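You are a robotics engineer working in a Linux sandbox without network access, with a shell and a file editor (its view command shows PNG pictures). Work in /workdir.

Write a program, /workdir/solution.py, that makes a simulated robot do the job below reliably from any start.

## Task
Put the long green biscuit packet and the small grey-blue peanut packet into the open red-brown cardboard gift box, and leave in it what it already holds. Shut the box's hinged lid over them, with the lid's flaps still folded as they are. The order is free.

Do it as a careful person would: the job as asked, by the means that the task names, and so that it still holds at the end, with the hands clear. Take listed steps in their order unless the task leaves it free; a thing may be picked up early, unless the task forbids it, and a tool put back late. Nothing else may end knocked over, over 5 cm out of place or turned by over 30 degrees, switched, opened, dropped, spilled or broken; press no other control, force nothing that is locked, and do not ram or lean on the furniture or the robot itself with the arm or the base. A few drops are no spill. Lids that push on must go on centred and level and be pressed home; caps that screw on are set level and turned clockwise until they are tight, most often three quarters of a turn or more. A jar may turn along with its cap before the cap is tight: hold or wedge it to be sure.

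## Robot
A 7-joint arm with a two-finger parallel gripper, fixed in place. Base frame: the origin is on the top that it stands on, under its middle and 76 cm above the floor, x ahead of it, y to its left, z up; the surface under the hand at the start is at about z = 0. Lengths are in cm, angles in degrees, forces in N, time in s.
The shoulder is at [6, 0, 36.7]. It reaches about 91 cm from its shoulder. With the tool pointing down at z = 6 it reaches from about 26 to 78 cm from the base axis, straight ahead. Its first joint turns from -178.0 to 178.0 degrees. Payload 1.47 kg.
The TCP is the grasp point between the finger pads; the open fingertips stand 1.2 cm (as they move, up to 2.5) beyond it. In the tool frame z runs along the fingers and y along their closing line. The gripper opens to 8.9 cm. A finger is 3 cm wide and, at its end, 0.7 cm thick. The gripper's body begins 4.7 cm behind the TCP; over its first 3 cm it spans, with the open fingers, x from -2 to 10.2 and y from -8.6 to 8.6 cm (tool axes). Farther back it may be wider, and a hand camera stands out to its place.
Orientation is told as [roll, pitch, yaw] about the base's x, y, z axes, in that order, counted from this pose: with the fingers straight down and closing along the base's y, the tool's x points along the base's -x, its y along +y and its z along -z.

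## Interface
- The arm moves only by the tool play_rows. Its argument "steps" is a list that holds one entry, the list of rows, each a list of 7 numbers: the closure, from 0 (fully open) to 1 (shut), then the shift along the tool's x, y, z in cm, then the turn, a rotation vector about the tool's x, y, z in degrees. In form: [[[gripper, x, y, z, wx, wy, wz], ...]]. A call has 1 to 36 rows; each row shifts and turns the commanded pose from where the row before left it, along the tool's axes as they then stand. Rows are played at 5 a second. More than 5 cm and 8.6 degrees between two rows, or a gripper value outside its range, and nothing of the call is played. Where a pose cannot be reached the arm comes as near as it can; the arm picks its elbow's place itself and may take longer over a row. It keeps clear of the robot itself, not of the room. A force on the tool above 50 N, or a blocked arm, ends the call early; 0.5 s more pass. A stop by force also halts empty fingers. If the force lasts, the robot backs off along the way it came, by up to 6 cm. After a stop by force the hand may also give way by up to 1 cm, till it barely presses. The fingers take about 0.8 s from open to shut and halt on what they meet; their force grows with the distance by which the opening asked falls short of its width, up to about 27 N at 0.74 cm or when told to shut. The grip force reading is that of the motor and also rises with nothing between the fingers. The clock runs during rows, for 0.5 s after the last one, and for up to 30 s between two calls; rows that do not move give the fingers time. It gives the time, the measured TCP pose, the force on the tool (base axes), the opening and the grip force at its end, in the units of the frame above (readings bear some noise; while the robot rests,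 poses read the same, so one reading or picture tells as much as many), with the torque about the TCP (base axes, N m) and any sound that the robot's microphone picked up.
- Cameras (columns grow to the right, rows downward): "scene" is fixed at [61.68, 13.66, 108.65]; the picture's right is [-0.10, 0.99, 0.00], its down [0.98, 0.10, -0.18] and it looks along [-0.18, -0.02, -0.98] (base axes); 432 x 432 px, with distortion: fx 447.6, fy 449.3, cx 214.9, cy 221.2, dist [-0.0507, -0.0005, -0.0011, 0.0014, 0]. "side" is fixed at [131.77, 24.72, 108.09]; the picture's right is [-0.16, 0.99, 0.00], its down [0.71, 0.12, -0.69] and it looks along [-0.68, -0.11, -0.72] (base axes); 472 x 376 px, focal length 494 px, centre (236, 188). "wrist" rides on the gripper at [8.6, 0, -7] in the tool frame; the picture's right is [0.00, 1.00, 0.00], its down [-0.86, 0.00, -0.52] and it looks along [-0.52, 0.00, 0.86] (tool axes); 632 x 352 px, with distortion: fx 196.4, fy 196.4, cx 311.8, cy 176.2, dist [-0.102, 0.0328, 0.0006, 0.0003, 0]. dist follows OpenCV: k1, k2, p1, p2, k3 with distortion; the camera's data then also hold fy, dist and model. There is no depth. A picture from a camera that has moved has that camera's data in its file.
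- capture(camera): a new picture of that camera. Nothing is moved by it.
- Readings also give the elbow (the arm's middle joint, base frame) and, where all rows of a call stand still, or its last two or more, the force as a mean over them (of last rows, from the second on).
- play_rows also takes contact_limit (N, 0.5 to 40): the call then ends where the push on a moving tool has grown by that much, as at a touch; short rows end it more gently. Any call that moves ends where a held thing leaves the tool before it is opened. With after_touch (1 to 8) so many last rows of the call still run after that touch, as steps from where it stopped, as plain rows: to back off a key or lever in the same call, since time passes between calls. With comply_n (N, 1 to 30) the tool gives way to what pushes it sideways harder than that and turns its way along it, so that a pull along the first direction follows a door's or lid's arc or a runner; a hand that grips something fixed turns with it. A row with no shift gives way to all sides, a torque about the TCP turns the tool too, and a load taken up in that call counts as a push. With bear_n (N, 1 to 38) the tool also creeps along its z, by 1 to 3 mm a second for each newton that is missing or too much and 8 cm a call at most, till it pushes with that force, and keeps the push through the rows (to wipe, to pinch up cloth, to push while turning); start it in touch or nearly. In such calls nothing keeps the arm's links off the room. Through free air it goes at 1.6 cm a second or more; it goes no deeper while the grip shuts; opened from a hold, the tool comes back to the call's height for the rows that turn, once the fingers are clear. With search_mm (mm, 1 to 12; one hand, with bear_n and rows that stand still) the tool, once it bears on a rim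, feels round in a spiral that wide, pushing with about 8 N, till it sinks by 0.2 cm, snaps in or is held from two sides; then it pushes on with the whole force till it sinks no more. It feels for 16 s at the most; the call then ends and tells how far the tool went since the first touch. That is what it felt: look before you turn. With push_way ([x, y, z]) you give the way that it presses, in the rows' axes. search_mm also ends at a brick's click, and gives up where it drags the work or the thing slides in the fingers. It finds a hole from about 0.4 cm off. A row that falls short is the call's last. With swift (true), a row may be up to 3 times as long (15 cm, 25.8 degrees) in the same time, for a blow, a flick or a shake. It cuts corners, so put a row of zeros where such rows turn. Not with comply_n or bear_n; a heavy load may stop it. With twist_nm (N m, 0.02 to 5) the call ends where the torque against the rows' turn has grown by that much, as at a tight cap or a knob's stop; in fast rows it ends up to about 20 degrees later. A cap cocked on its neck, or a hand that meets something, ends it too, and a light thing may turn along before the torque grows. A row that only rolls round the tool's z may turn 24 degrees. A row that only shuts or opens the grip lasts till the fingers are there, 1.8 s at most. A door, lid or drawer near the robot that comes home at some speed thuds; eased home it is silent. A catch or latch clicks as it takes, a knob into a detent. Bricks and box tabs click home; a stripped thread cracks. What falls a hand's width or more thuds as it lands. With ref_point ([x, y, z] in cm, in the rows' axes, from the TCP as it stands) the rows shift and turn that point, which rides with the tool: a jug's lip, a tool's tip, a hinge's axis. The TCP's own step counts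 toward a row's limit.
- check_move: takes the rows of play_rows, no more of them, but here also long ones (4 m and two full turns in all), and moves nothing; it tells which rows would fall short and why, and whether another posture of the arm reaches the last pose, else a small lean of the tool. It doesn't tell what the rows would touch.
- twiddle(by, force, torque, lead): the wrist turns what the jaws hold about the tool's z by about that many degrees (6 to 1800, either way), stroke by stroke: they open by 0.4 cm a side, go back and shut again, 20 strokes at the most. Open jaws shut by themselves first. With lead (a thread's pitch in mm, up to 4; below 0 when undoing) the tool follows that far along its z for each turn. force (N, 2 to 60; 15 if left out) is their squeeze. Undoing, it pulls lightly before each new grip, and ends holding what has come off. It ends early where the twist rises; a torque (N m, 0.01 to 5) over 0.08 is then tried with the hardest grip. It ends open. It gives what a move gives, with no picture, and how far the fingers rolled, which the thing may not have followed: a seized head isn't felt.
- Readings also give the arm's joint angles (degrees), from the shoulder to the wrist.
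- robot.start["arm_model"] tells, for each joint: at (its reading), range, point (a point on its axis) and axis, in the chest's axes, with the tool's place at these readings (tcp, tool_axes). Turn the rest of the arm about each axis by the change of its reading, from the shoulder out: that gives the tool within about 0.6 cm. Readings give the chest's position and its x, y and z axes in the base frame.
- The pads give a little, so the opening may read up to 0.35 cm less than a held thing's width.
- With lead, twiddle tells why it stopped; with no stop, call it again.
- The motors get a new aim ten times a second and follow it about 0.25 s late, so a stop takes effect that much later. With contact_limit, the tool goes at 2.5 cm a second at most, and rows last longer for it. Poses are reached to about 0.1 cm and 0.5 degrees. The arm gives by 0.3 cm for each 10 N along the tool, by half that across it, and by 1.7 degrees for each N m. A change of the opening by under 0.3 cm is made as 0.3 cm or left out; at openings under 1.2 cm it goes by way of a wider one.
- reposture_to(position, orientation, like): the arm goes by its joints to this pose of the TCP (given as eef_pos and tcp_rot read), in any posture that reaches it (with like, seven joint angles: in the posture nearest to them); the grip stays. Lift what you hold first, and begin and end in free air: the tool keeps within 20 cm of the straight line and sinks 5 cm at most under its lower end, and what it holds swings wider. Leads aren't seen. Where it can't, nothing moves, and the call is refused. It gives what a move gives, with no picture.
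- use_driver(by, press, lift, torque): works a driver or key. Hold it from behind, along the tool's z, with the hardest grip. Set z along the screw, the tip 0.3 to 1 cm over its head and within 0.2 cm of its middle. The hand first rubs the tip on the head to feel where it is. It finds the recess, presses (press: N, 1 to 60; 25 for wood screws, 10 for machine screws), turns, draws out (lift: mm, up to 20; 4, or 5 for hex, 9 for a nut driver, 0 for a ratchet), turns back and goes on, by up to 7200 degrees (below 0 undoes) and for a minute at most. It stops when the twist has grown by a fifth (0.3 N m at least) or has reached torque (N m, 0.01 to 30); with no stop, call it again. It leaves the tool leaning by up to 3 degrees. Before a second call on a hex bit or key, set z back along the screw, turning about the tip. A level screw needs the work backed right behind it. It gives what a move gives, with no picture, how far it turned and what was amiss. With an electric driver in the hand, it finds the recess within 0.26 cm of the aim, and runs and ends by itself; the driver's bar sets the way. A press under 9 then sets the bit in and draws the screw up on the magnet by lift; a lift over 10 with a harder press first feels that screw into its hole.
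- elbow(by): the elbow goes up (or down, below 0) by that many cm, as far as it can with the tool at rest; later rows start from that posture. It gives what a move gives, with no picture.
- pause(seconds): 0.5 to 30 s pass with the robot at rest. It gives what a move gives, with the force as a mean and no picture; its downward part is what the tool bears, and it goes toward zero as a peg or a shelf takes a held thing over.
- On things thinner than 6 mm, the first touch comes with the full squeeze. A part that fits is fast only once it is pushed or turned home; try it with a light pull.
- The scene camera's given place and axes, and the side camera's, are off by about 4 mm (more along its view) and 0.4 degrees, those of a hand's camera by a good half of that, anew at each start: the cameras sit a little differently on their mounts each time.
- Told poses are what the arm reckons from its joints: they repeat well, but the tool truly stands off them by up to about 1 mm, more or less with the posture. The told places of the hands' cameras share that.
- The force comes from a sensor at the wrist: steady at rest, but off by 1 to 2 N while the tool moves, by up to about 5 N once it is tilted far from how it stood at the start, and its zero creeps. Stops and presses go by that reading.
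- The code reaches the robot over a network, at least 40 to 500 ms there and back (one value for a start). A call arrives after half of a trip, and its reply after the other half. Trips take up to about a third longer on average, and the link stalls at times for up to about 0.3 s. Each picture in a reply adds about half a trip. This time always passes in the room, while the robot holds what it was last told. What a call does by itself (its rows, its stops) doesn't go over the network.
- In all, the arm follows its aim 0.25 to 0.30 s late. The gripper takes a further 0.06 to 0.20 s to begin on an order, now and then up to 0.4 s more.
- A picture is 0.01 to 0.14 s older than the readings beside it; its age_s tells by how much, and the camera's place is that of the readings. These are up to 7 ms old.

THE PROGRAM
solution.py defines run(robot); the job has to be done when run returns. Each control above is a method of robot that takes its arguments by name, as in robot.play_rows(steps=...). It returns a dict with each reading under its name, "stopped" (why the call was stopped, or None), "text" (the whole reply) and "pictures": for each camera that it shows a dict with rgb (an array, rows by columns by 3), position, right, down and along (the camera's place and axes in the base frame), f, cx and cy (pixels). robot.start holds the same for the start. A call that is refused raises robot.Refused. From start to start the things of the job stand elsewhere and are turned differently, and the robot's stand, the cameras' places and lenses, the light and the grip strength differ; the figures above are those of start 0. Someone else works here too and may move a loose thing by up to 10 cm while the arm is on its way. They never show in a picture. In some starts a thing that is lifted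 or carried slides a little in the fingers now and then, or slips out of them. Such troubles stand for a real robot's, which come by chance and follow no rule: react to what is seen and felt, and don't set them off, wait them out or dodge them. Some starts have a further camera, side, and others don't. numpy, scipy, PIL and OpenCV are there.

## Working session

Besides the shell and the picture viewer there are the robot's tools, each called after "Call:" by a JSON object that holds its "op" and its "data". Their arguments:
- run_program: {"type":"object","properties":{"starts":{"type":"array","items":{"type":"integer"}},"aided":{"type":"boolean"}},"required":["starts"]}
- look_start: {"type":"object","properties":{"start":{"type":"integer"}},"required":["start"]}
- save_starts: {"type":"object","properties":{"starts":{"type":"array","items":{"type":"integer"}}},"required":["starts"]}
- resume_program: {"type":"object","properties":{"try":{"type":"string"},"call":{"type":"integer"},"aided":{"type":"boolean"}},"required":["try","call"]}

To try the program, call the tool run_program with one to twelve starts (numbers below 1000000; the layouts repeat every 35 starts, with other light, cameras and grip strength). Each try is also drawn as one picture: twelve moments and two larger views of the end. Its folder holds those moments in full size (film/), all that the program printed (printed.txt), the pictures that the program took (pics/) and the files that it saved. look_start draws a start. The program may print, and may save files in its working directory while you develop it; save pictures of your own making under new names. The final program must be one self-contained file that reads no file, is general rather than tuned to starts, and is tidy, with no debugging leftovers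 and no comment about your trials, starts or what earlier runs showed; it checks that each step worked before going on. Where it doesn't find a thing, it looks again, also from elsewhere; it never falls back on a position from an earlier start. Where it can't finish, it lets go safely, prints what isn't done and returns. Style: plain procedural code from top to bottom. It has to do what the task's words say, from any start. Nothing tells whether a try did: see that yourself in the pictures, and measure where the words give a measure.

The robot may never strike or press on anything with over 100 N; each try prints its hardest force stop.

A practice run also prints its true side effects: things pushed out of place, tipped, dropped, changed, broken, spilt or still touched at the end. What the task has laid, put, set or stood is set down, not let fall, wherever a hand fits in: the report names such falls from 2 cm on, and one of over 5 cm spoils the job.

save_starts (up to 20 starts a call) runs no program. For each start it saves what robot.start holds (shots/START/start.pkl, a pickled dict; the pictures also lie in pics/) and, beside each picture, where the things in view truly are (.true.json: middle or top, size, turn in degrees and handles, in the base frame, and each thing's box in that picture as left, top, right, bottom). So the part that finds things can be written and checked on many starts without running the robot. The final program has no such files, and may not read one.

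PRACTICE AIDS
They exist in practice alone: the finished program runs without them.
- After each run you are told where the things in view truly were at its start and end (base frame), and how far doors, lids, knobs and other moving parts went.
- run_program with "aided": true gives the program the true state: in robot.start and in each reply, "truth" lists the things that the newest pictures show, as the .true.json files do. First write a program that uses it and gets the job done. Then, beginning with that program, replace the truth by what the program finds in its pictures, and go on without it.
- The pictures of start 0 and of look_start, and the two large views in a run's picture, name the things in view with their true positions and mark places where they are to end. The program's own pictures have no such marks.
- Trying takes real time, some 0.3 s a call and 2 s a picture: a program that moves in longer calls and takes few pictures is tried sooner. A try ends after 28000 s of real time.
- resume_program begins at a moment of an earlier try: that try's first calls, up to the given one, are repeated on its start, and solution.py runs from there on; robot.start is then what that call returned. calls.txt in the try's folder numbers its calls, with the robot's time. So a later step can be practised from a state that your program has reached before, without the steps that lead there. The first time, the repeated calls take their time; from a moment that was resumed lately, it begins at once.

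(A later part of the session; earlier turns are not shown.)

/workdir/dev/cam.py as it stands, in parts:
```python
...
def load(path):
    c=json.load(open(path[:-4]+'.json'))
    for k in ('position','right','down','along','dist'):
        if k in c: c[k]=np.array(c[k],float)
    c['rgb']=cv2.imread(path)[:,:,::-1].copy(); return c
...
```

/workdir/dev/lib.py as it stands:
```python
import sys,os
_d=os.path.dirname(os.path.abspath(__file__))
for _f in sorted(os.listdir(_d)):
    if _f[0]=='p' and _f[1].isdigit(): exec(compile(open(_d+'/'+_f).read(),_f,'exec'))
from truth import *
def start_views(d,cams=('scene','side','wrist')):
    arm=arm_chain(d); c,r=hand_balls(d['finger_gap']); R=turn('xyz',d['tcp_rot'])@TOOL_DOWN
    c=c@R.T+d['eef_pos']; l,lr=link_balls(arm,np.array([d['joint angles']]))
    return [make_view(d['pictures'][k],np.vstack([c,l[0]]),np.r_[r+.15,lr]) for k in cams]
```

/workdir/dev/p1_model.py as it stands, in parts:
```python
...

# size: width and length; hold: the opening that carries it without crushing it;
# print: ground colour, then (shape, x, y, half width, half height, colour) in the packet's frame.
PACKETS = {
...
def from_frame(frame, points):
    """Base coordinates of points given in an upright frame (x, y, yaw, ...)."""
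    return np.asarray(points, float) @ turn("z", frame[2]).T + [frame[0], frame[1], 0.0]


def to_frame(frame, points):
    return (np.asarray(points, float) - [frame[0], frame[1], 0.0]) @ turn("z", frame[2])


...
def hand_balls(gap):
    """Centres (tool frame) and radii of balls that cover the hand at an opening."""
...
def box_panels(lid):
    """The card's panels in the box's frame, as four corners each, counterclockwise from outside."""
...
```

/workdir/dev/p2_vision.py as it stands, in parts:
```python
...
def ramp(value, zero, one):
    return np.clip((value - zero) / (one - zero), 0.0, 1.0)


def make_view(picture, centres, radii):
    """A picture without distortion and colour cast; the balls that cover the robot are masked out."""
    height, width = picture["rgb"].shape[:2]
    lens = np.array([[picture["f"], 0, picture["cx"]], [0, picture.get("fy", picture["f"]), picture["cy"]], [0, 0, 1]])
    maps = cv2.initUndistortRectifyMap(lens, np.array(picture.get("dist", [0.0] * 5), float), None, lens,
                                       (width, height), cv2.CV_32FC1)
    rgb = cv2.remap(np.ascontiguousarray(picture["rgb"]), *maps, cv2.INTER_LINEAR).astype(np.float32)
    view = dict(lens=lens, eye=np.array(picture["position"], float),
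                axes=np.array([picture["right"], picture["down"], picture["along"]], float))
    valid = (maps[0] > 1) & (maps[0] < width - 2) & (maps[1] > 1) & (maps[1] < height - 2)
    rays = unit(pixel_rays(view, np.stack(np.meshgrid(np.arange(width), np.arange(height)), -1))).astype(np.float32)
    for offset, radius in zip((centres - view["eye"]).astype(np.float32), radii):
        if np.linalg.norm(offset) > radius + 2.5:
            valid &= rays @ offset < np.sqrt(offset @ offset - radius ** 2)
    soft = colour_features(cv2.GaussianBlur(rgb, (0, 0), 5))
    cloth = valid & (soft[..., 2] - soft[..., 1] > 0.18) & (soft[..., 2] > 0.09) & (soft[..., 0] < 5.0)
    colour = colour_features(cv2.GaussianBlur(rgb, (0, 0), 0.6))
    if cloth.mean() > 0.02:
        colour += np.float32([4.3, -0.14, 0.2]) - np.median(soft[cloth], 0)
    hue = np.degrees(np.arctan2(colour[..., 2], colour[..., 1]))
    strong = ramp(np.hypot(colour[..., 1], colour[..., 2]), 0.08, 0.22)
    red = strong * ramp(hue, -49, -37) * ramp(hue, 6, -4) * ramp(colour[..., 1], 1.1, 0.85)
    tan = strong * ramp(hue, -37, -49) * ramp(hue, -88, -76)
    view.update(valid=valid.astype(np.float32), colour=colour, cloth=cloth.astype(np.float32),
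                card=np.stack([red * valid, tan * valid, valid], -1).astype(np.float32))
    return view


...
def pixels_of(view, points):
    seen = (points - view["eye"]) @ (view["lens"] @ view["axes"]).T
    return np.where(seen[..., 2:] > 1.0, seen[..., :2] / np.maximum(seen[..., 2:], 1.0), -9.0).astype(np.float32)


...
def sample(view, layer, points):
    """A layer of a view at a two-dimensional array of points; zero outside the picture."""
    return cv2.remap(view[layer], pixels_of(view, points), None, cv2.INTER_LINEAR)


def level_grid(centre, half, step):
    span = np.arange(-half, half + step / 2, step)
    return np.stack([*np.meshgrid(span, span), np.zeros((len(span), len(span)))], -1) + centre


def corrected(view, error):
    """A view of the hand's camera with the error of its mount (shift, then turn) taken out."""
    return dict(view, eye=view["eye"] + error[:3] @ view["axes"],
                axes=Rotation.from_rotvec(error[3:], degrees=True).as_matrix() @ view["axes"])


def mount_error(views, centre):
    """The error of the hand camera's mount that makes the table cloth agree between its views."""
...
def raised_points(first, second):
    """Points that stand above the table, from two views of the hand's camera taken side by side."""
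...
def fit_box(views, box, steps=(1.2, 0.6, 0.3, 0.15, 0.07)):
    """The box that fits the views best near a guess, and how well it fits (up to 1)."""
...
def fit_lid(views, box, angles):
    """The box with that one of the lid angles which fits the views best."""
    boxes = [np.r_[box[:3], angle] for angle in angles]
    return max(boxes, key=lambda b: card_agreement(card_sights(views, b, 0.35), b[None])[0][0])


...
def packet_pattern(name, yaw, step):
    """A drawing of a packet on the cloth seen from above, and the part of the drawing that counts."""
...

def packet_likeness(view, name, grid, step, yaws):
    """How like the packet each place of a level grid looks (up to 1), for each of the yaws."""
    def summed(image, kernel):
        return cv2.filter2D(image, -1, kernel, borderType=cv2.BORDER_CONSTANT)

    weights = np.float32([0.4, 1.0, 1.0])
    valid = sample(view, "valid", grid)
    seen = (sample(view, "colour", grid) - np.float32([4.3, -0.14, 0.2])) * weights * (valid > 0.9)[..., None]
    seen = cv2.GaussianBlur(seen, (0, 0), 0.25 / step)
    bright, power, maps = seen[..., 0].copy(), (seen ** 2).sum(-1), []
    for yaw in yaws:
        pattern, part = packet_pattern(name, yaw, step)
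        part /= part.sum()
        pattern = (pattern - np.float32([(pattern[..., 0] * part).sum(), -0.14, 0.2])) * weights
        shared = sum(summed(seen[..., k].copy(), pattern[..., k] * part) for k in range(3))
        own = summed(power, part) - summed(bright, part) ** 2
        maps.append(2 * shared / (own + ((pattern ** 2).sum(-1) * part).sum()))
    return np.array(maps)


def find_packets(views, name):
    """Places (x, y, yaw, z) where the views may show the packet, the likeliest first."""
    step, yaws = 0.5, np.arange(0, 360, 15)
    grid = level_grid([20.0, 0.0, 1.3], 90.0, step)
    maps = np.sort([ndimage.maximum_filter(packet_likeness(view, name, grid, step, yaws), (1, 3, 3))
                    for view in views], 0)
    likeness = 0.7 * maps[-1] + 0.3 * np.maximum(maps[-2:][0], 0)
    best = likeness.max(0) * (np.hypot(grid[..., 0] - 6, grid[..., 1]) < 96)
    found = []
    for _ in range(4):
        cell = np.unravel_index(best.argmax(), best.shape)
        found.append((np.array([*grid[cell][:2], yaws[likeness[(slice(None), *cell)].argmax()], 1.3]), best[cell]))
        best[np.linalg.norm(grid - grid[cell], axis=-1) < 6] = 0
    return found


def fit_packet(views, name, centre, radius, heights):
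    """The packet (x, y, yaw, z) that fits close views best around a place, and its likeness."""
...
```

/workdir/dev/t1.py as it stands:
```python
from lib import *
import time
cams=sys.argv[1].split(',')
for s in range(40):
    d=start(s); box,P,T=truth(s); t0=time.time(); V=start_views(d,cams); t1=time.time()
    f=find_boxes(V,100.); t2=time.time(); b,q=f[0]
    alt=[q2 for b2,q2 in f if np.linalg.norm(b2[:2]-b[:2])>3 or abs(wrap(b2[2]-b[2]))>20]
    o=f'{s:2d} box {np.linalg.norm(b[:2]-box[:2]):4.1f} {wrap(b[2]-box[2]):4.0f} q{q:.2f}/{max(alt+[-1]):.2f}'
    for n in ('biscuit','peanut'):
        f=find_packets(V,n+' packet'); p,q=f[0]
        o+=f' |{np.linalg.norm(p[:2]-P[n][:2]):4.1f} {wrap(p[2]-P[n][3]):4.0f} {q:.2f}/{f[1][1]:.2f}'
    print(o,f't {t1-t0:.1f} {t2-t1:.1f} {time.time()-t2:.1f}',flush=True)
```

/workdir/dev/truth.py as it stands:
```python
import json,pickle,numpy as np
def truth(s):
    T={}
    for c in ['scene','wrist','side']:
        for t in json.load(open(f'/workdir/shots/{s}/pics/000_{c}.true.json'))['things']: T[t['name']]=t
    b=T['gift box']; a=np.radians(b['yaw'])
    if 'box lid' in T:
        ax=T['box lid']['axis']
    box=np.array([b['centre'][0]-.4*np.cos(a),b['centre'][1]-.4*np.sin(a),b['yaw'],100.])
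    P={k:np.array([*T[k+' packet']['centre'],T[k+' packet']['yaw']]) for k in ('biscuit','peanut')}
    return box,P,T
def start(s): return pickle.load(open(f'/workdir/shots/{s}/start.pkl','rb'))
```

```bash
cd /workdir/dev && python3 - <<'E'
s=open('p2_vision.py').read()
a=s.index('def packet_likeness'); b=s.index('def find_packets')
s=s[:a]+'''def packet_likeness(view, name, grid, step, yaws):
    """How like the packet each place of a level grid looks (up to 1), for each of the yaws."""
    def summed(image, kernel):
        return cv2.filter2D(image, -1, kernel, borderType=cv2.BORDER_CONSTANT)

    weights, cloth = np.float32([0.4, 1.0, 1.0]), np.float32(CLOTH)
    seen = (sample(view, "colour", grid) - cloth) * weights * (sample(view, "valid", grid) > 0.9)[..., None]
    seen = cv2.GaussianBlur(seen, (0, 0), 0.25 / step)
    layers, power, maps = cv2.split(seen), (seen ** 2).sum(-1), []
    for yaw in yaws:
        pattern, part = packet_pattern(name, yaw, step)
        part /= part.sum()
        pattern = (pattern - cloth) * weights
        mean = (pattern * part[..., None]).sum((0, 1))
        pattern -= mean
        means = [summed(layer, part) for layer in layers]
        shared = sum(summed(layer, pattern[..., k] * part) for k, layer in enumerate(layers))
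        spread = summed(power, part) - sum(m * m for m in means) + ((pattern ** 2).sum(-1) * part).sum()
        tint = (means[1] - mean[1]) ** 2 + (means[2] - mean[2]) ** 2
        maps.append(2 * shared / (spread + tint))
    return np.array(maps)


'''+s[b:]
s=s.replace('colour += np.float32([4.3, -0.14, 0.2]) - np','colour += np.float32(CLOTH) - np')
s=s.replace('''    step, yaws = 0.5, np.arange(0, 360, 15)
    grid = level_grid([20.0, 0.0, 1.3], 90.0, step)''','''    step, yaws = 0.6, np.arange(0, 360, 20)
    grid = level_grid([10.0, 0.0, 1.3], 93.0, step)[:, 80:]''')
open('p2_vision.py','w').write(s)
s=open('p1_model.py').read()
s=s.replace('''
# size: width''','''CLOTH = (4.3, -0.14, 0.2)

# size: width''')
open('p1_model.py','w').write(s)
E
python3 t1.py scene,wrist | awk '{$1=$1};1' | cut -d't' -f1 | paste - - 
```

```text
0 box 0.7 1 q0.60/0.03 | 0.6 4 0.79/0.27 | 0.9 2 0.84/0.43 	1 box 0.3 2 q0.74/-0.07 | 1.1 -10 0.71/0.29 | 1.2 1 0.83/0.51 
2 box 0.4 0 q0.58/0.17 | 0.7 -1 0.75/0.33 | 1.3 -7 0.59/0.58 	3 box 0.8 -2 q0.81/0.08 | 1.3 -3 0.73/0.30 | 1.1 -11 0.83/0.57 
4 box 0.8 0 q0.63/-0.16 | 0.3 -4 0.77/0.29 | 0.4 -4 0.84/0.61 	5 box 0.3 1 q0.83/0.00 | 0.3 7 0.68/0.26 | 1.1 10 0.70/0.46 
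6 box 0.3 -1 q0.66/0.10 | 0.5 -3 0.75/0.31 | 0.7 3 0.87/0.48 	7 box 0.2 0 q0.77/-1.00 | 1.6 8 0.52/0.31 | 0.7 -6 0.85/0.56 
8 box 0.3 0 q0.73/0.06 | 0.8 -8 0.71/0.31 | 0.9 -3 0.86/0.59 	9 box 0.3 0 q0.73/0.26 | 1.0 -4 0.70/0.28 | 0.3 4 0.60/0.50 
10 box 0.5 -1 q0.80/0.15 | 0.2 -6 0.70/0.31 | 1.1 -9 0.83/0.46 	11 box 0.5 -2 q0.66/-0.06 | 0.6 -2 0.79/0.36 |56.7 49 0.61/0.59 
12 box 0.3 0 q0.76/-0.09 | 0.6 11 0.67/0.29 | 1.4 4 0.85/0.51 	13 box 0.7 -1 q0.78/0.00 | 1.0 -7 0.54/0.31 | 0.4 -6 0.78/0.63 
14 box 0.3 -1 q0.62/0.00 | 0.9 4 0.69/0.32 | 0.6 1 0.84/0.53 	15 box 0.6 2 q0.77/0.28 | 0.9 -3 0.77/0.25 | 0.5 13 0.60/0.48 
16 box 0.1 -3 q0.78/0.11 | 0.9 -11 0.56/0.32 | 0.7 0 0.87/0.52 	17 box 0.5 -1 q0.82/0.13 | 0.9 4 0.73/0.30 | 0.9 0 0.83/0.45 
18 box 0.4 -1 q0.84/-1.00 | 0.4 9 0.73/0.33 | 0.4 2 0.69/0.60 	19 box 0.6 0 q0.77/0.20 | 0.5 0 0.78/0.26 | 1.1 -6 0.62/0.47 
20 box 1.1 2 q0.52/0.00 | 0.9 10 0.64/0.35 | 0.6 -4 0.64/0.61 	21 box 0.4 -1 q0.81/0.13 | 1.1 -14 0.63/0.30 | 1.0 -3 0.85/0.52 
22 box 0.6 1 q0.64/0.00 | 1.0 8 0.76/0.26 | 1.0 3 0.61/0.51 	23 box 0.0 -1 q0.82/-0.01 | 0.4 -1 0.72/0.31 | 1.0 9 0.82/0.50 
24 box 0.5 -1 q0.84/-1.00 | 0.8 5 0.73/0.34 | 1.0 -6 0.81/0.61 	25 box 0.3 -1 q0.77/0.10 | 0.5 1 0.78/0.29 | 0.8 8 0.84/0.57 
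26 box 0.4 0 q0.61/0.00 | 1.0 6 0.74/0.27 | 0.7 -4 0.73/0.50 	27 box 0.2 0 q0.60/0.02 | 0.9 -9 0.72/0.32 | 0.8 1 0.87/0.59 
28 box 0.4 1 q0.65/-0.01 | 0.6 -10 0.67/0.31 |80.6 133 0.54/0.49 	29 box 0.6 -1 q0.63/0.02 | 0.9 6 0.76/0.24 |70.9 174 0.49/0.46 
30 box 0.2 0 q0.78/0.02 | 0.3 2 0.69/0.30 | 0.2 1 0.76/0.50 	31 box 0.6 0 q0.73/0.17 | 1.3 7 0.74/0.30 | 1.1 8 0.83/0.48 
32 box 0.4 3 q0.76/0.10 | 1.1 -6 0.70/0.26 | 0.8 0 0.63/0.52 	33 box 0.2 -2 q0.78/0.00 | 0.2 4 0.70/0.26 |74.1 -126 0.50/0.50 
34 box 0.2 2 q0.73/0.04 | 0.5 3 0.77/0.31 | 0.3 -4 0.83/0.47 	35 box 0.7 1 q0.71/0.03 | 1.4 4 0.78/0.27 | 1.6 2 0.85/0.45 
36 box 0.8 2 q0.71/0.01 | 1.1 10 0.74/0.27 | 1.7 1 0.61/0.48 	37 box 0.3 0 q0.65/0.03 | 1.2 -1 0.78/0.25 | 1.3 -7 0.61/0.48 
38 box 0.4 0 q0.85/0.11 | 0.8 -3 0.76/0.29 | 0.8 -11 0.83/0.58 	39 box 0.3 0 q0.75/0.13 | 1.1 -4 0.76/0.29 | 1.1 -4 0.86/0.44 
```

```bash
cd /workdir/dev && python3 - <<'E'
s=open('p2_vision.py').read()
s=s.replace('''    maps = np.sort([ndimage.maximum_filter(packet_likeness(view, name, grid, step, yaws), (1, 3, 3))
                    for view in views], 0)
''','''    maps = np.sort([ndimage.maximum_filter(packet_likeness(view, name, grid, step, yaws), (1, 3, 3))
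                    * (0.7 + 0.3 * ramp(cv2.blur(sample(view, "cloth", grid), (31, 31)), 0.1, 0.45))
                    for view in views], 0)
''')
open('p2_vision.py','w').write(s)
E
cat >> lib.py <<'E'
import cam as _cam
_M=np.array([[0,1,0],[-.8561,0,-.5168],[-.5168,0,.8561]])
def wview(path,gap=8.88):
    c=_cam.load(path); A=np.array([c['right'],c['down'],c['along']]); R=A.T@_M; p=c['position']-R@[8.6,0,-7]
    b,r=hand_balls(gap); v=make_view(c,b@R.T+p,r+.15); v['rgb']=c['rgb']; v['p']=p; v['R']=R; return v
def draw_box(v,box):
    im=np.clip(np.exp(v['colour'][...,:1]+np.stack([v['colour'][...,2],0*v['colour'][...,2],v['colour'][...,1]],-1))*(.5+.5*v['valid'][...,None]),0,255).astype('u1')
    im=cv2.resize(im,None,fx=2,fy=2,interpolation=cv2.INTER_CUBIC)
    for P in box_panels(box[3]):
        cv2.polylines(im,[np.int32((pixels_of(v,from_frame(box,P))*2+.5)*16)],True,(0,255,255),1,cv2.LINE_AA,4)
    return im
np.set_printoptions(precision=2,suppress=True,linewidth=200)
E
cat > t2.py <<'E'
from lib import *
import time
box,P,T=truth(0)
fs=['003_start0/pics/000','003_start0/pics/007','003_start0/pics/013','004_start0/pics/036','004_start0/pics/018','004_start0/pics/031','006_start0/pics/004']
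V=[wview(f'../runs/{f}_wrist.png') for f in fs]
for idx in ([0,1],[1,2],[0,1,2],[2,3],[0,1,2,3,4,5,6]):
    t=time.time(); e=mount_error([V[i] for i in idx],box); print(idx,e,round(time.time()-t,1))
C=[corrected(v,e) for v in V]
for i in range(6):
    t=time.time(); b,q=fit_box([C[i]],box+[1,-1,4,0]); b0,q0=fit_box([V[i]],box+[1,-1,4,0])
    print(i,to_frame(box,[*b[:2],0])[:2],b[2]-box[2],q,'raw',to_frame(box,[*b0[:2],0])[:2],b0[2]-box[2],round(time.time()-t,1),fit_lid([C[i]],b,np.arange(80,120,1))[3])
for i in (0,1,2,4,6):
    t=time.time(); p,q=fit_packet([C[i]],'biscuit packet',P['biscuit'][:2]+1,12,[1.3]); print(p[:3]-P['biscuit'][[0,1,3]],q,round(time.time()-t,1))
for f in ('004_start0/pics/022','004_start0/pics/024','006_start0/pics/056','006_start0/pics/105'):
    p,q=fit_packet([corrected(wview(f'../runs/{f}_wrist.png'),e)],'peanut packet',P['peanut'][:2]+1,12,[1.3]); print(p[:3]-P['peanut'][[0,1,3]],q)
pts=raised_points(C[2],C[3]); print(len(pts))
im=draw_box(C[2],box); im2=draw_box(C[5],box)
cv2.imwrite('../pics/a.png',np.vstack([im,im2]))
E
python3 t2.py
```

```text
[0, 1] [0. 0. 0. 0. 0. 0.] 0.0
[1, 2] [0. 0. 0. 0. 0. 0.] 0.0
[0, 1, 2] [ 0.22  0.31  0.03  0.04 -0.19  0.11] 0.1
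[2, 3] [-0.    0.27 -0.07  0.25 -0.1   0.08] 0.0
[0, 1, 2, 3, 4, 5, 6] [ 0.22  0.26  0.02  0.14 -0.12  0.05] 0.4
0 [ 0.11 -0.02] 0.6000000000000014 0.7332602064153501 raw [-0.25 -0.13] 0.25 0.2 104.0
1 [ 0.17 -0.06] -0.10000000000000142 0.6870749807925494 raw [ 0.46 -0.44] -0.5 0.2 93.0
2 [0.09 0.08] -0.10000000000000142 0.7467141166762373 raw [-0.23 -0.24] -0.14999999999999858 0.1 100.0
3 [ 0.11 -0.02] -0.5 0.7749751098025572 raw [-0.17 -0.28] -0.14999999999999858 0.1 100.0
4 [-0.48 -0.07] 0.25 0.5647998228948168 raw [-0.84 -0.18] -0.10000000000000142 0.2 119.0
5 [-0.58 -0.08] 0.25 0.44983549563890723 raw [-0.15 -0.39] 0.25 0.3 119.0
[ -0.05  -0.05 360.  ] 0.8116689 0.4
[ -0.05   0.1  360.  ] 0.86218107 0.3
[  0.1   -0.05 358.  ] 0.63597757 0.3
[ -0.05   0.1  360.  ] 0.8501098 0.3
[ -0.05   0.1  360.  ] 0.8463455 0.3
[  0.2   -0.05 360.  ] 0.85510266
[  0.5   0.1 362. ] 0.80162954
[ -0.2   0.1 358. ] 0.860244
[ -0.2  -0.6 358. ] 0.813101
1946
```

View /workdir/pics/a.png

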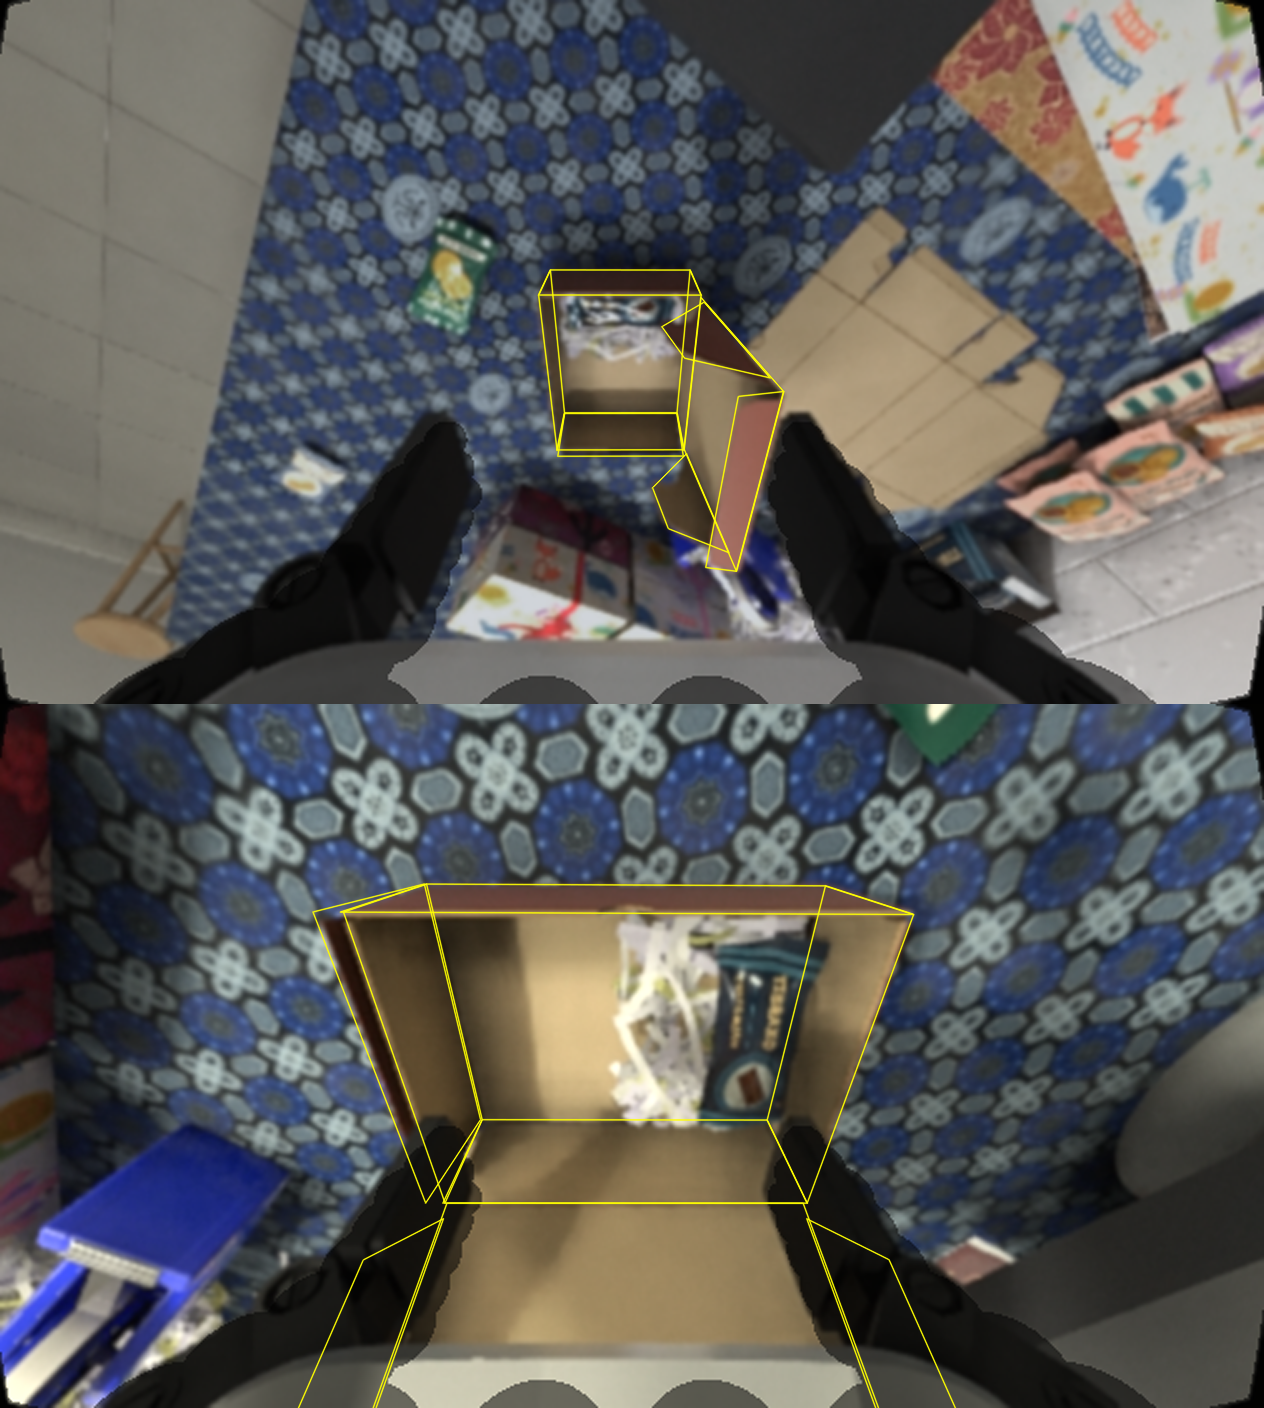

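```bash
cd /workdir && ls -la . dev runs && cat dev/p1_model.py
```

```text
.:
total 40
drwxr-xr-x  7 agent agent 4096 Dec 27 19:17 .
drwxr-xr-x 22 root  root  4096 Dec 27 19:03 ..
drwxr-xr-x  2 agent agent 4096 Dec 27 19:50 dev
drwxr-xr-x  2 agent agent 4096 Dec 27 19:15 pics
drwxr-xr-x  6 agent agent 4096 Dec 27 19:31 runs
drwxr-xr-x 42 agent agent 4096 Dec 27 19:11 shots
-rw-r--r--  1 agent agent 3032 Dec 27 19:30 solution.py
drwxr-xr-x  3 agent agent 4096 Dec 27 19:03 start0
-rw-r--r--  1 agent agent  891 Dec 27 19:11 summ.py

dev:
total 84
drwxr-xr-x 2 agent agent  4096 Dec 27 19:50 .
drwxr-xr-x 7 agent agent  4096 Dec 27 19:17 ..
-rw-r--r-- 1 agent agent  1318 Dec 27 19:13 base.py
-rw-r--r-- 1 agent agent  1365 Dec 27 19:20 cam.py
-rw-r--r-- 1 agent agent  1390 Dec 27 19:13 e1.py
-rw-r--r-- 1 agent agent  2078 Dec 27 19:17 e2.py
-rw-r--r-- 1 agent agent  2722 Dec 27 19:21 e3.py
-rw-r--r-- 1 agent agent  1714 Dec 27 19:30 e4.py
-rw-r--r-- 1 agent agent   751 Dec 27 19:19 kin.py
-rw-r--r-- 1 agent agent  1300 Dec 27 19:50 lib.py
-rw-r--r-- 1 agent agent   791 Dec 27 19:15 mont.py
-rw-r--r-- 1 agent agent 11415 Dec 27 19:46 p1_model.py
-rw-r--r-- 1 agent agent 13378 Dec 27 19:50 p2_vision.py
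-rw-r--r-- 1 agent agent   677 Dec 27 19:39 t1.py
-rw-r--r-- 1 agent agent  1273 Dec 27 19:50 t2.py
-rw-r--r-- 1 agent agent   583 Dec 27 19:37 truth.py

runs:
total 24
drwxr-xr-x 6 agent agent 4096 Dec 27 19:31 .
drwxr-xr-x 7 agent agent 4096 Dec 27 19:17 ..
drwxr-xr-x 4 agent agent 4096 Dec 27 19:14 003_start0
drwxr-xr-x 4 agent agent 4096 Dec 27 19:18 004_start0
drwxr-xr-x 4 agent agent 4096 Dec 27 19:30 005_start0
drwxr-xr-x 4 agent agent 4096 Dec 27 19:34 006_start0
"""Packs a biscuit packet and a peanut packet into a gift box and shuts its lid.

Lengths are in cm and angles in degrees. A pose of the tool is (position, rotation matrix).
The box's frame has x along its length, y toward the hinge and z up; a box is (x, y, yaw, lid),
where lid is the angle by which the lid stands open.
"""
import itertools

import cv2
import numpy as np
from scipy import ndimage, optimize
from scipy.spatial.transform import Rotation

UP = np.array([0.0, 0.0, 1.0])
TOOL_DOWN = np.diag([-1.0, 1.0, -1.0])
FULL_GAP = 8.88
JOINT_LOW = np.array([-165.0, -110.0, -165.0, 36.0, -165.0, -88.0, -168.0])
JOINT_HIGH = np.array([165.0, 112.0, 165.0, 171.0, 165.0, 170.0, 168.0])

BOX_X, BOX_Y, BOX_TOP = 9.0, 6.85, 6.3
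LID_LENGTH, LID_OPEN = 13.5, 100.0
PAPER_EDGE, PAPER_TOP, WAFER_EDGE, WAFER_TOP = 0.6, 1.7, -3.9, 3.2
CLOTH = (4.3, -0.14, 0.2)

# size: width and length; hold: the opening that carries it without crushing it;
# print: ground colour, then (shape, x, y, half width, half height, colour) in the packet's frame.
PACKETS = {
    "biscuit packet": dict(size=(5.6, 11.2), hold=3.6, ground=(56, 128, 96), print=[
        ("bar", 0.0, 3.3, 2.1, 0.6, (165, 200, 180)), ("bar", 0.0, 1.9, 2.1, 0.25, (150, 175, 90)),
        ("disc", -0.75, -0.2, 1.4, 1.45, (240, 195, 85)), ("disc", 0.6, -1.65, 1.4, 1.45, (240, 195, 85)),
        ("bar", 0.0, -3.7, 2.1, 0.3, (170, 175, 155))]),
    "peanut packet": dict(size=(6.6, 9.2), hold=4.1, ground=(112, 128, 152), print=[
        ("disc", 0.0, 1.05, 2.35, 2.45, (240, 228, 200)), ("bar", 0.0, -2.55, 3.1, 0.95, (210, 192, 160)),
        ("disc", -0.65, 0.7, 0.95, 0.9, (220, 172, 100)), ("disc", 0.65, 1.55, 0.95, 0.9, (220, 172, 100))]),
}


# ---------------------------------------------------------------- geometry

def turn(axes, angles):
    return Rotation.from_euler(axes, angles, degrees=True).as_matrix()


def unit(v):
    return v / np.linalg.norm(v, axis=-1, keepdims=True)


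def wrap(angle, period=360.0):
    return (angle + period / 2) % period - period / 2


def combos(*values):
    return np.array(list(itertools.product(*values)), float)


def tool_rotation(heading, pitch=0.0, roll=0.0):
    """The tool with its camera toward heading; pitch raises the camera's side, roll one finger."""
    angles = np.stack(np.broadcast_arrays(heading + 180.0, pitch, roll), -1)
    return turn("ZYX", angles) @ TOOL_DOWN


def from_frame(frame, points):
    """Base coordinates of points given in an upright frame (x, y, yaw, ...)."""
    return np.asarray(points, float) @ turn("z", frame[2]).T + [frame[0], frame[1], 0.0]


def to_frame(frame, points):
    return (np.asarray(points, float) - [frame[0], frame[1], 0.0]) @ turn("z", frame[2])


def block_points(low, high, step):
    return combos(*[np.linspace(a, b, int((b - a) / step) + 2) for a, b in zip(low, high)])


def distance_field(points, low, high, step):
    low = np.array(low, float)
    free = np.ones(((high - low) / step).astype(int) + 1, bool)
    cells = np.rint((points - low) / step).astype(int)
    free[tuple(cells[((cells >= 0) & (cells < free.shape)).all(1)].T)] = False
    return (ndimage.distance_transform_edt(free) * step).astype(np.float32), low, step


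def distance_at(field, points):
    grid, low, step = field
    cells = np.clip(((points - low) / step + 0.5).astype(np.int32), 0, np.array(grid.shape, np.int32) - 1)
    return grid[cells[..., 0], cells[..., 1], cells[..., 2]]


# ---------------------------------------------------------------- the arm and the hand

def arm_chain(start):
    model, chest = start["arm_model"], np.array(start["chest position"], float)
    return dict(at=np.array(model["at"]), point=np.array(model["point"]) + chest,
                axis=unit(np.array(model["axis"], float)), tcp=np.array(model["tcp"]) + chest,
                tool=Rotation.from_matrix(np.array(model["tool_axes"]).T).as_matrix())


def forward(arm, joints):
    """Tool positions and rotations, joint points and joint axes for rows of joint angles."""
    rot, shift = np.tile(np.eye(3), (len(joints), 1, 1)), np.zeros((len(joints), 3))
    points, axes = [], []
    for point, axis, angle in zip(arm["point"], arm["axis"], np.radians(joints - arm["at"]).T):
        points.append(rot @ point + shift)
        axes.append(rot @ axis)
        cross, angle = np.cross(np.eye(3), axis), angle[:, None, None]
        rot = rot @ (np.eye(3) + np.sin(angle) * cross + (1 - np.cos(angle)) * (cross @ cross))
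        shift = points[-1] - rot @ point
    return rot @ arm["tcp"] + shift, rot @ arm["tool"], np.stack(points, 1), np.stack(axes, 1)


def inverse(arm, positions, rotations, joints=None):
    """Elbow-up joint angles for many poses, and by how much each misses its pose."""
    if joints is None:
        wrist = positions - 24.7 * rotations[:, :, 2] - arm["point"][0]
        bearing = np.degrees(np.arctan2(wrist[:, 1], wrist[:, 0]))
        camera = np.degrees(np.arctan2(-rotations[:, 0, 1], rotations[:, 1, 1])) + 180.0
        reach = np.clip((np.hypot(wrist[:, 0], wrist[:, 1]) - 25.0) / 45.0, 0, 1)
        zero = np.zeros(len(wrist))
        joints = np.stack([bearing, 60 * reach - 5, zero, 160 - 100 * reach, zero, 25 + 35 * reach,
                           wrap(bearing - camera)], 1)
    joints = np.clip(joints, JOINT_LOW, JOINT_HIGH)
    miss, busy = np.full(len(joints), 9.0), np.arange(len(joints))
    for _ in range(30):
        tcp, rot, points, axes = forward(arm, joints[busy])
        twist = Rotation.from_matrix(rotations[busy] @ rot.transpose(0, 2, 1)).as_rotvec()
        error = np.hstack([positions[busy] - tcp, 25.0 * twist])
        miss[busy] = np.linalg.norm(error, axis=1)
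        jacobian = np.concatenate([np.cross(axes, tcp[:, None] - points), 25.0 * axes], 2)
        room = np.minimum(joints[busy] - JOINT_LOW, JOINT_HIGH - joints[busy])
        ease = np.clip(room / 15.0, 0.03, 1.0)[:, :, None] * jacobian
        pull = np.linalg.solve(jacobian.transpose(0, 2, 1) @ ease + 2.0 * np.eye(6), error[:, :, None])
        step = np.degrees(ease @ pull)[:, :, 0]
        step /= np.maximum(1.0, np.abs(step).max(1, keepdims=True) / 20.0)
        joints[busy] = np.clip(joints[busy] + step, JOINT_LOW, JOINT_HIGH)
        busy = busy[miss[busy] > 0.05]
        if not len(busy):
            break
    return joints, miss


def link_balls(arm, joints):
    """Centres and radii of balls that cover the upper arm, the forearm and the wrist."""
    points = forward(arm, joints)[2]
    spans = [(1, 2, 0.5, 8.0), (2, 3, 0.5, 9.0), (3, 4, 0.3, 8.0), (3, 4, 0.55, 7.0), (3, 4, 0.8, 6.0),
             (3, 4, 1.0, 6.0), (5, 6, 0.5, 5.5)]
    centres = [points[:, a] + share * (points[:, b] - points[:, a]) for a, b, share, _ in spans]
    return np.stack(centres, 1), np.array([span[3] for span in spans])


def finger_swing(gap):
    return np.arcsin((gap / 2 - 0.9) / 5.5)


def fingertip(gap):
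    """How far the fingertips stand beyond the TCP at an opening."""
    return 5.5 * np.cos(finger_swing(gap)) - 2.98


def hand_balls(gap):
    """Centres (tool frame) and radii of balls that cover the hand at an opening."""
    swing, tip, side = finger_swing(gap), fingertip(gap), gap / 2
    pivot = np.array([side + 2.6, tip - 6.1])
    knuckle = np.array([3.5, -9.1]) + 5.35 * np.array([np.sin(swing + 0.41), np.cos(swing + 0.41)])
    half = [(x, side + radius, tip - back, radius) for x in (-1.1, 0.0, 1.1)
            for back, radius in ((0.38, 0.38), (1.2, 0.45), (2.1, 0.55), (3.0, 0.55), (3.8, 0.6))]
    half += [(x, pivot[0] - d, pivot[1] + d, 0.68) for x in (-0.8, 0.8) for d in (0.0, 0.75, 1.5)]
    half += [(0.0, *(pivot + share * (knuckle - pivot)), 0.6) for share in (0.5, 1.0)]
    half += [(0.0, *(knuckle + share * ([3.5, -9.1] - knuckle)), 0.7) for share in (0.25, 0.5)]
    half += [(x, y, -5.7, 1.1) for x in (-1.2, 1.2) for y in (1.2, 3.8)]
    half += [(0.0, 2.6, -7.3, 2.6), (0.0, 2.1, -10.2, 3.0), (0.0, 1.2, -13.0, 3.5), (0.0, 1.3, -16.3, 4.1)]
    balls = half + [(x, -y, z, radius) for x, y, z, radius in half]
    balls += [(9.1, 0, -7.5, 1.9), (7.0, 0, -9.2, 0.9), (5.2, 0, -10.4, 0.9), (-4.0, 0, -8.8, 2.0),
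              (-4.0, 0, -10.3, 2.0), (0, 0, -20.5, 4.5), (0, 0, -25.0, 5.0)]
    balls = np.array(balls)
    return balls[:, :3], balls[:, 3]


def placed(points, positions, rotations):
    """Points of the tool frame at many poses: an array of poses by points by 3."""
    return points @ rotations.transpose(0, 2, 1) + positions[:, None]


def stand_distance(points):
    """Distance to the robot's raised base plate and to its column."""
    plate = np.maximum(np.abs(points - [0.6, 4.3, 5.0]) - [13.8, 17.4, 5.0], 0)
    column = np.hypot(np.hypot(points[..., 0] - 6.0, points[..., 1]), np.maximum(points[..., 2] - 38.0, 0)) - 7.5
    return np.minimum(np.linalg.norm(plate, axis=-1), column)


# ---------------------------------------------------------------- the box

def lid_axes(lid):
    """The direction from the hinge to the lid's free edge and the lid's outward normal."""
    angle = np.radians(lid)
    return np.array([0.0, -np.cos(angle), np.sin(angle)]), np.array([0.0, np.sin(angle), np.cos(angle)])


def box_panels(lid):
    """The card's panels in the box's frame, as four corners each, counterclockwise from outside."""
    x, y, top = BOX_X, BOX_Y, BOX_TOP
    along, out = lid_axes(lid)

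    def on_lid(corners):
        return [[a, y, top] + b * along - depth * out for a, b, depth in corners]

    wing = [(12.0, 0.0), (9.0, 4.3), (4.5, 4.6), (0.8, 0.0)]
    end = LID_LENGTH
    return np.array([
        [(-x, -y, 0), (x, -y, 0), (x, -y, top), (-x, -y, top)],
        [(x, y, 0), (-x, y, 0), (-x, y, top), (x, y, top)],
        [(-x, y, 0), (-x, -y, 0), (-x, -y, top), (-x, y, top)],
        [(x, -y, 0), (x, y, 0), (x - 0.1, y, top), (x - 0.1, -y, top)],
        [(x + 0.1, -y, 0), (x + 0.1, y, 0), (x + 0.85, y, top), (x + 0.85, -y, top)],
        on_lid([(-8.8, end, 0), (8.8, end, 0), (8.8, 0, 0), (-8.8, 0, 0)]),
        on_lid([(-8.4, end - 0.5, 2.4), (8.4, end - 0.5, 2.4), (8.8, end, 0), (-8.8, end, 0)]),
        on_lid([(8.7, b, depth) for b, depth in wing]),
        on_lid([(-8.7, b, depth) for b, depth in wing[::-1]])], float)


def panel_points(panels, step):
    """Points spread over panels, with their outward normals scaled to the area each stands for."""
    points, areas = [], []
    for a, b, c, d in panels:
        counts = [int(np.ceil(max(np.linalg.norm(e), np.linalg.norm(f)) / step))
                  for e, f in ((b - a, c - d), (d - a, c - b))]
        u, v = combos(*[(np.arange(n) + 0.5) / n for n in counts]).T[:, :, None]
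        points.append((1 - v) * (a + u * (b - a)) + v * (d + u * (c - d)))
        areas.append(np.cross((1 - v) * (b - a) + v * (c - d), (1 - u) * (d - a) + u * (c - b)) / len(u))
    return np.vstack(points), np.vstack(areas)


def hidden_by(panels, points, eye):
    """Which points have a panel between them and the eye."""
    hidden, sight = np.zeros(len(points), bool), eye - points
    for panel in panels:
        normal = np.cross(panel[2] - panel[0], panel[3] - panel[1])
        share = (panel[0] - points) @ normal / (sight @ normal + 1e-9)
        meet = points + share[:, None] * sight
        inward = np.cross(normal, np.roll(panel, -1, 0) - panel)
        hidden |= (share > 1e-3) & (share < 1) & (meet @ inward.T > (panel * inward).sum(1)).all(1)
    return hidden
```

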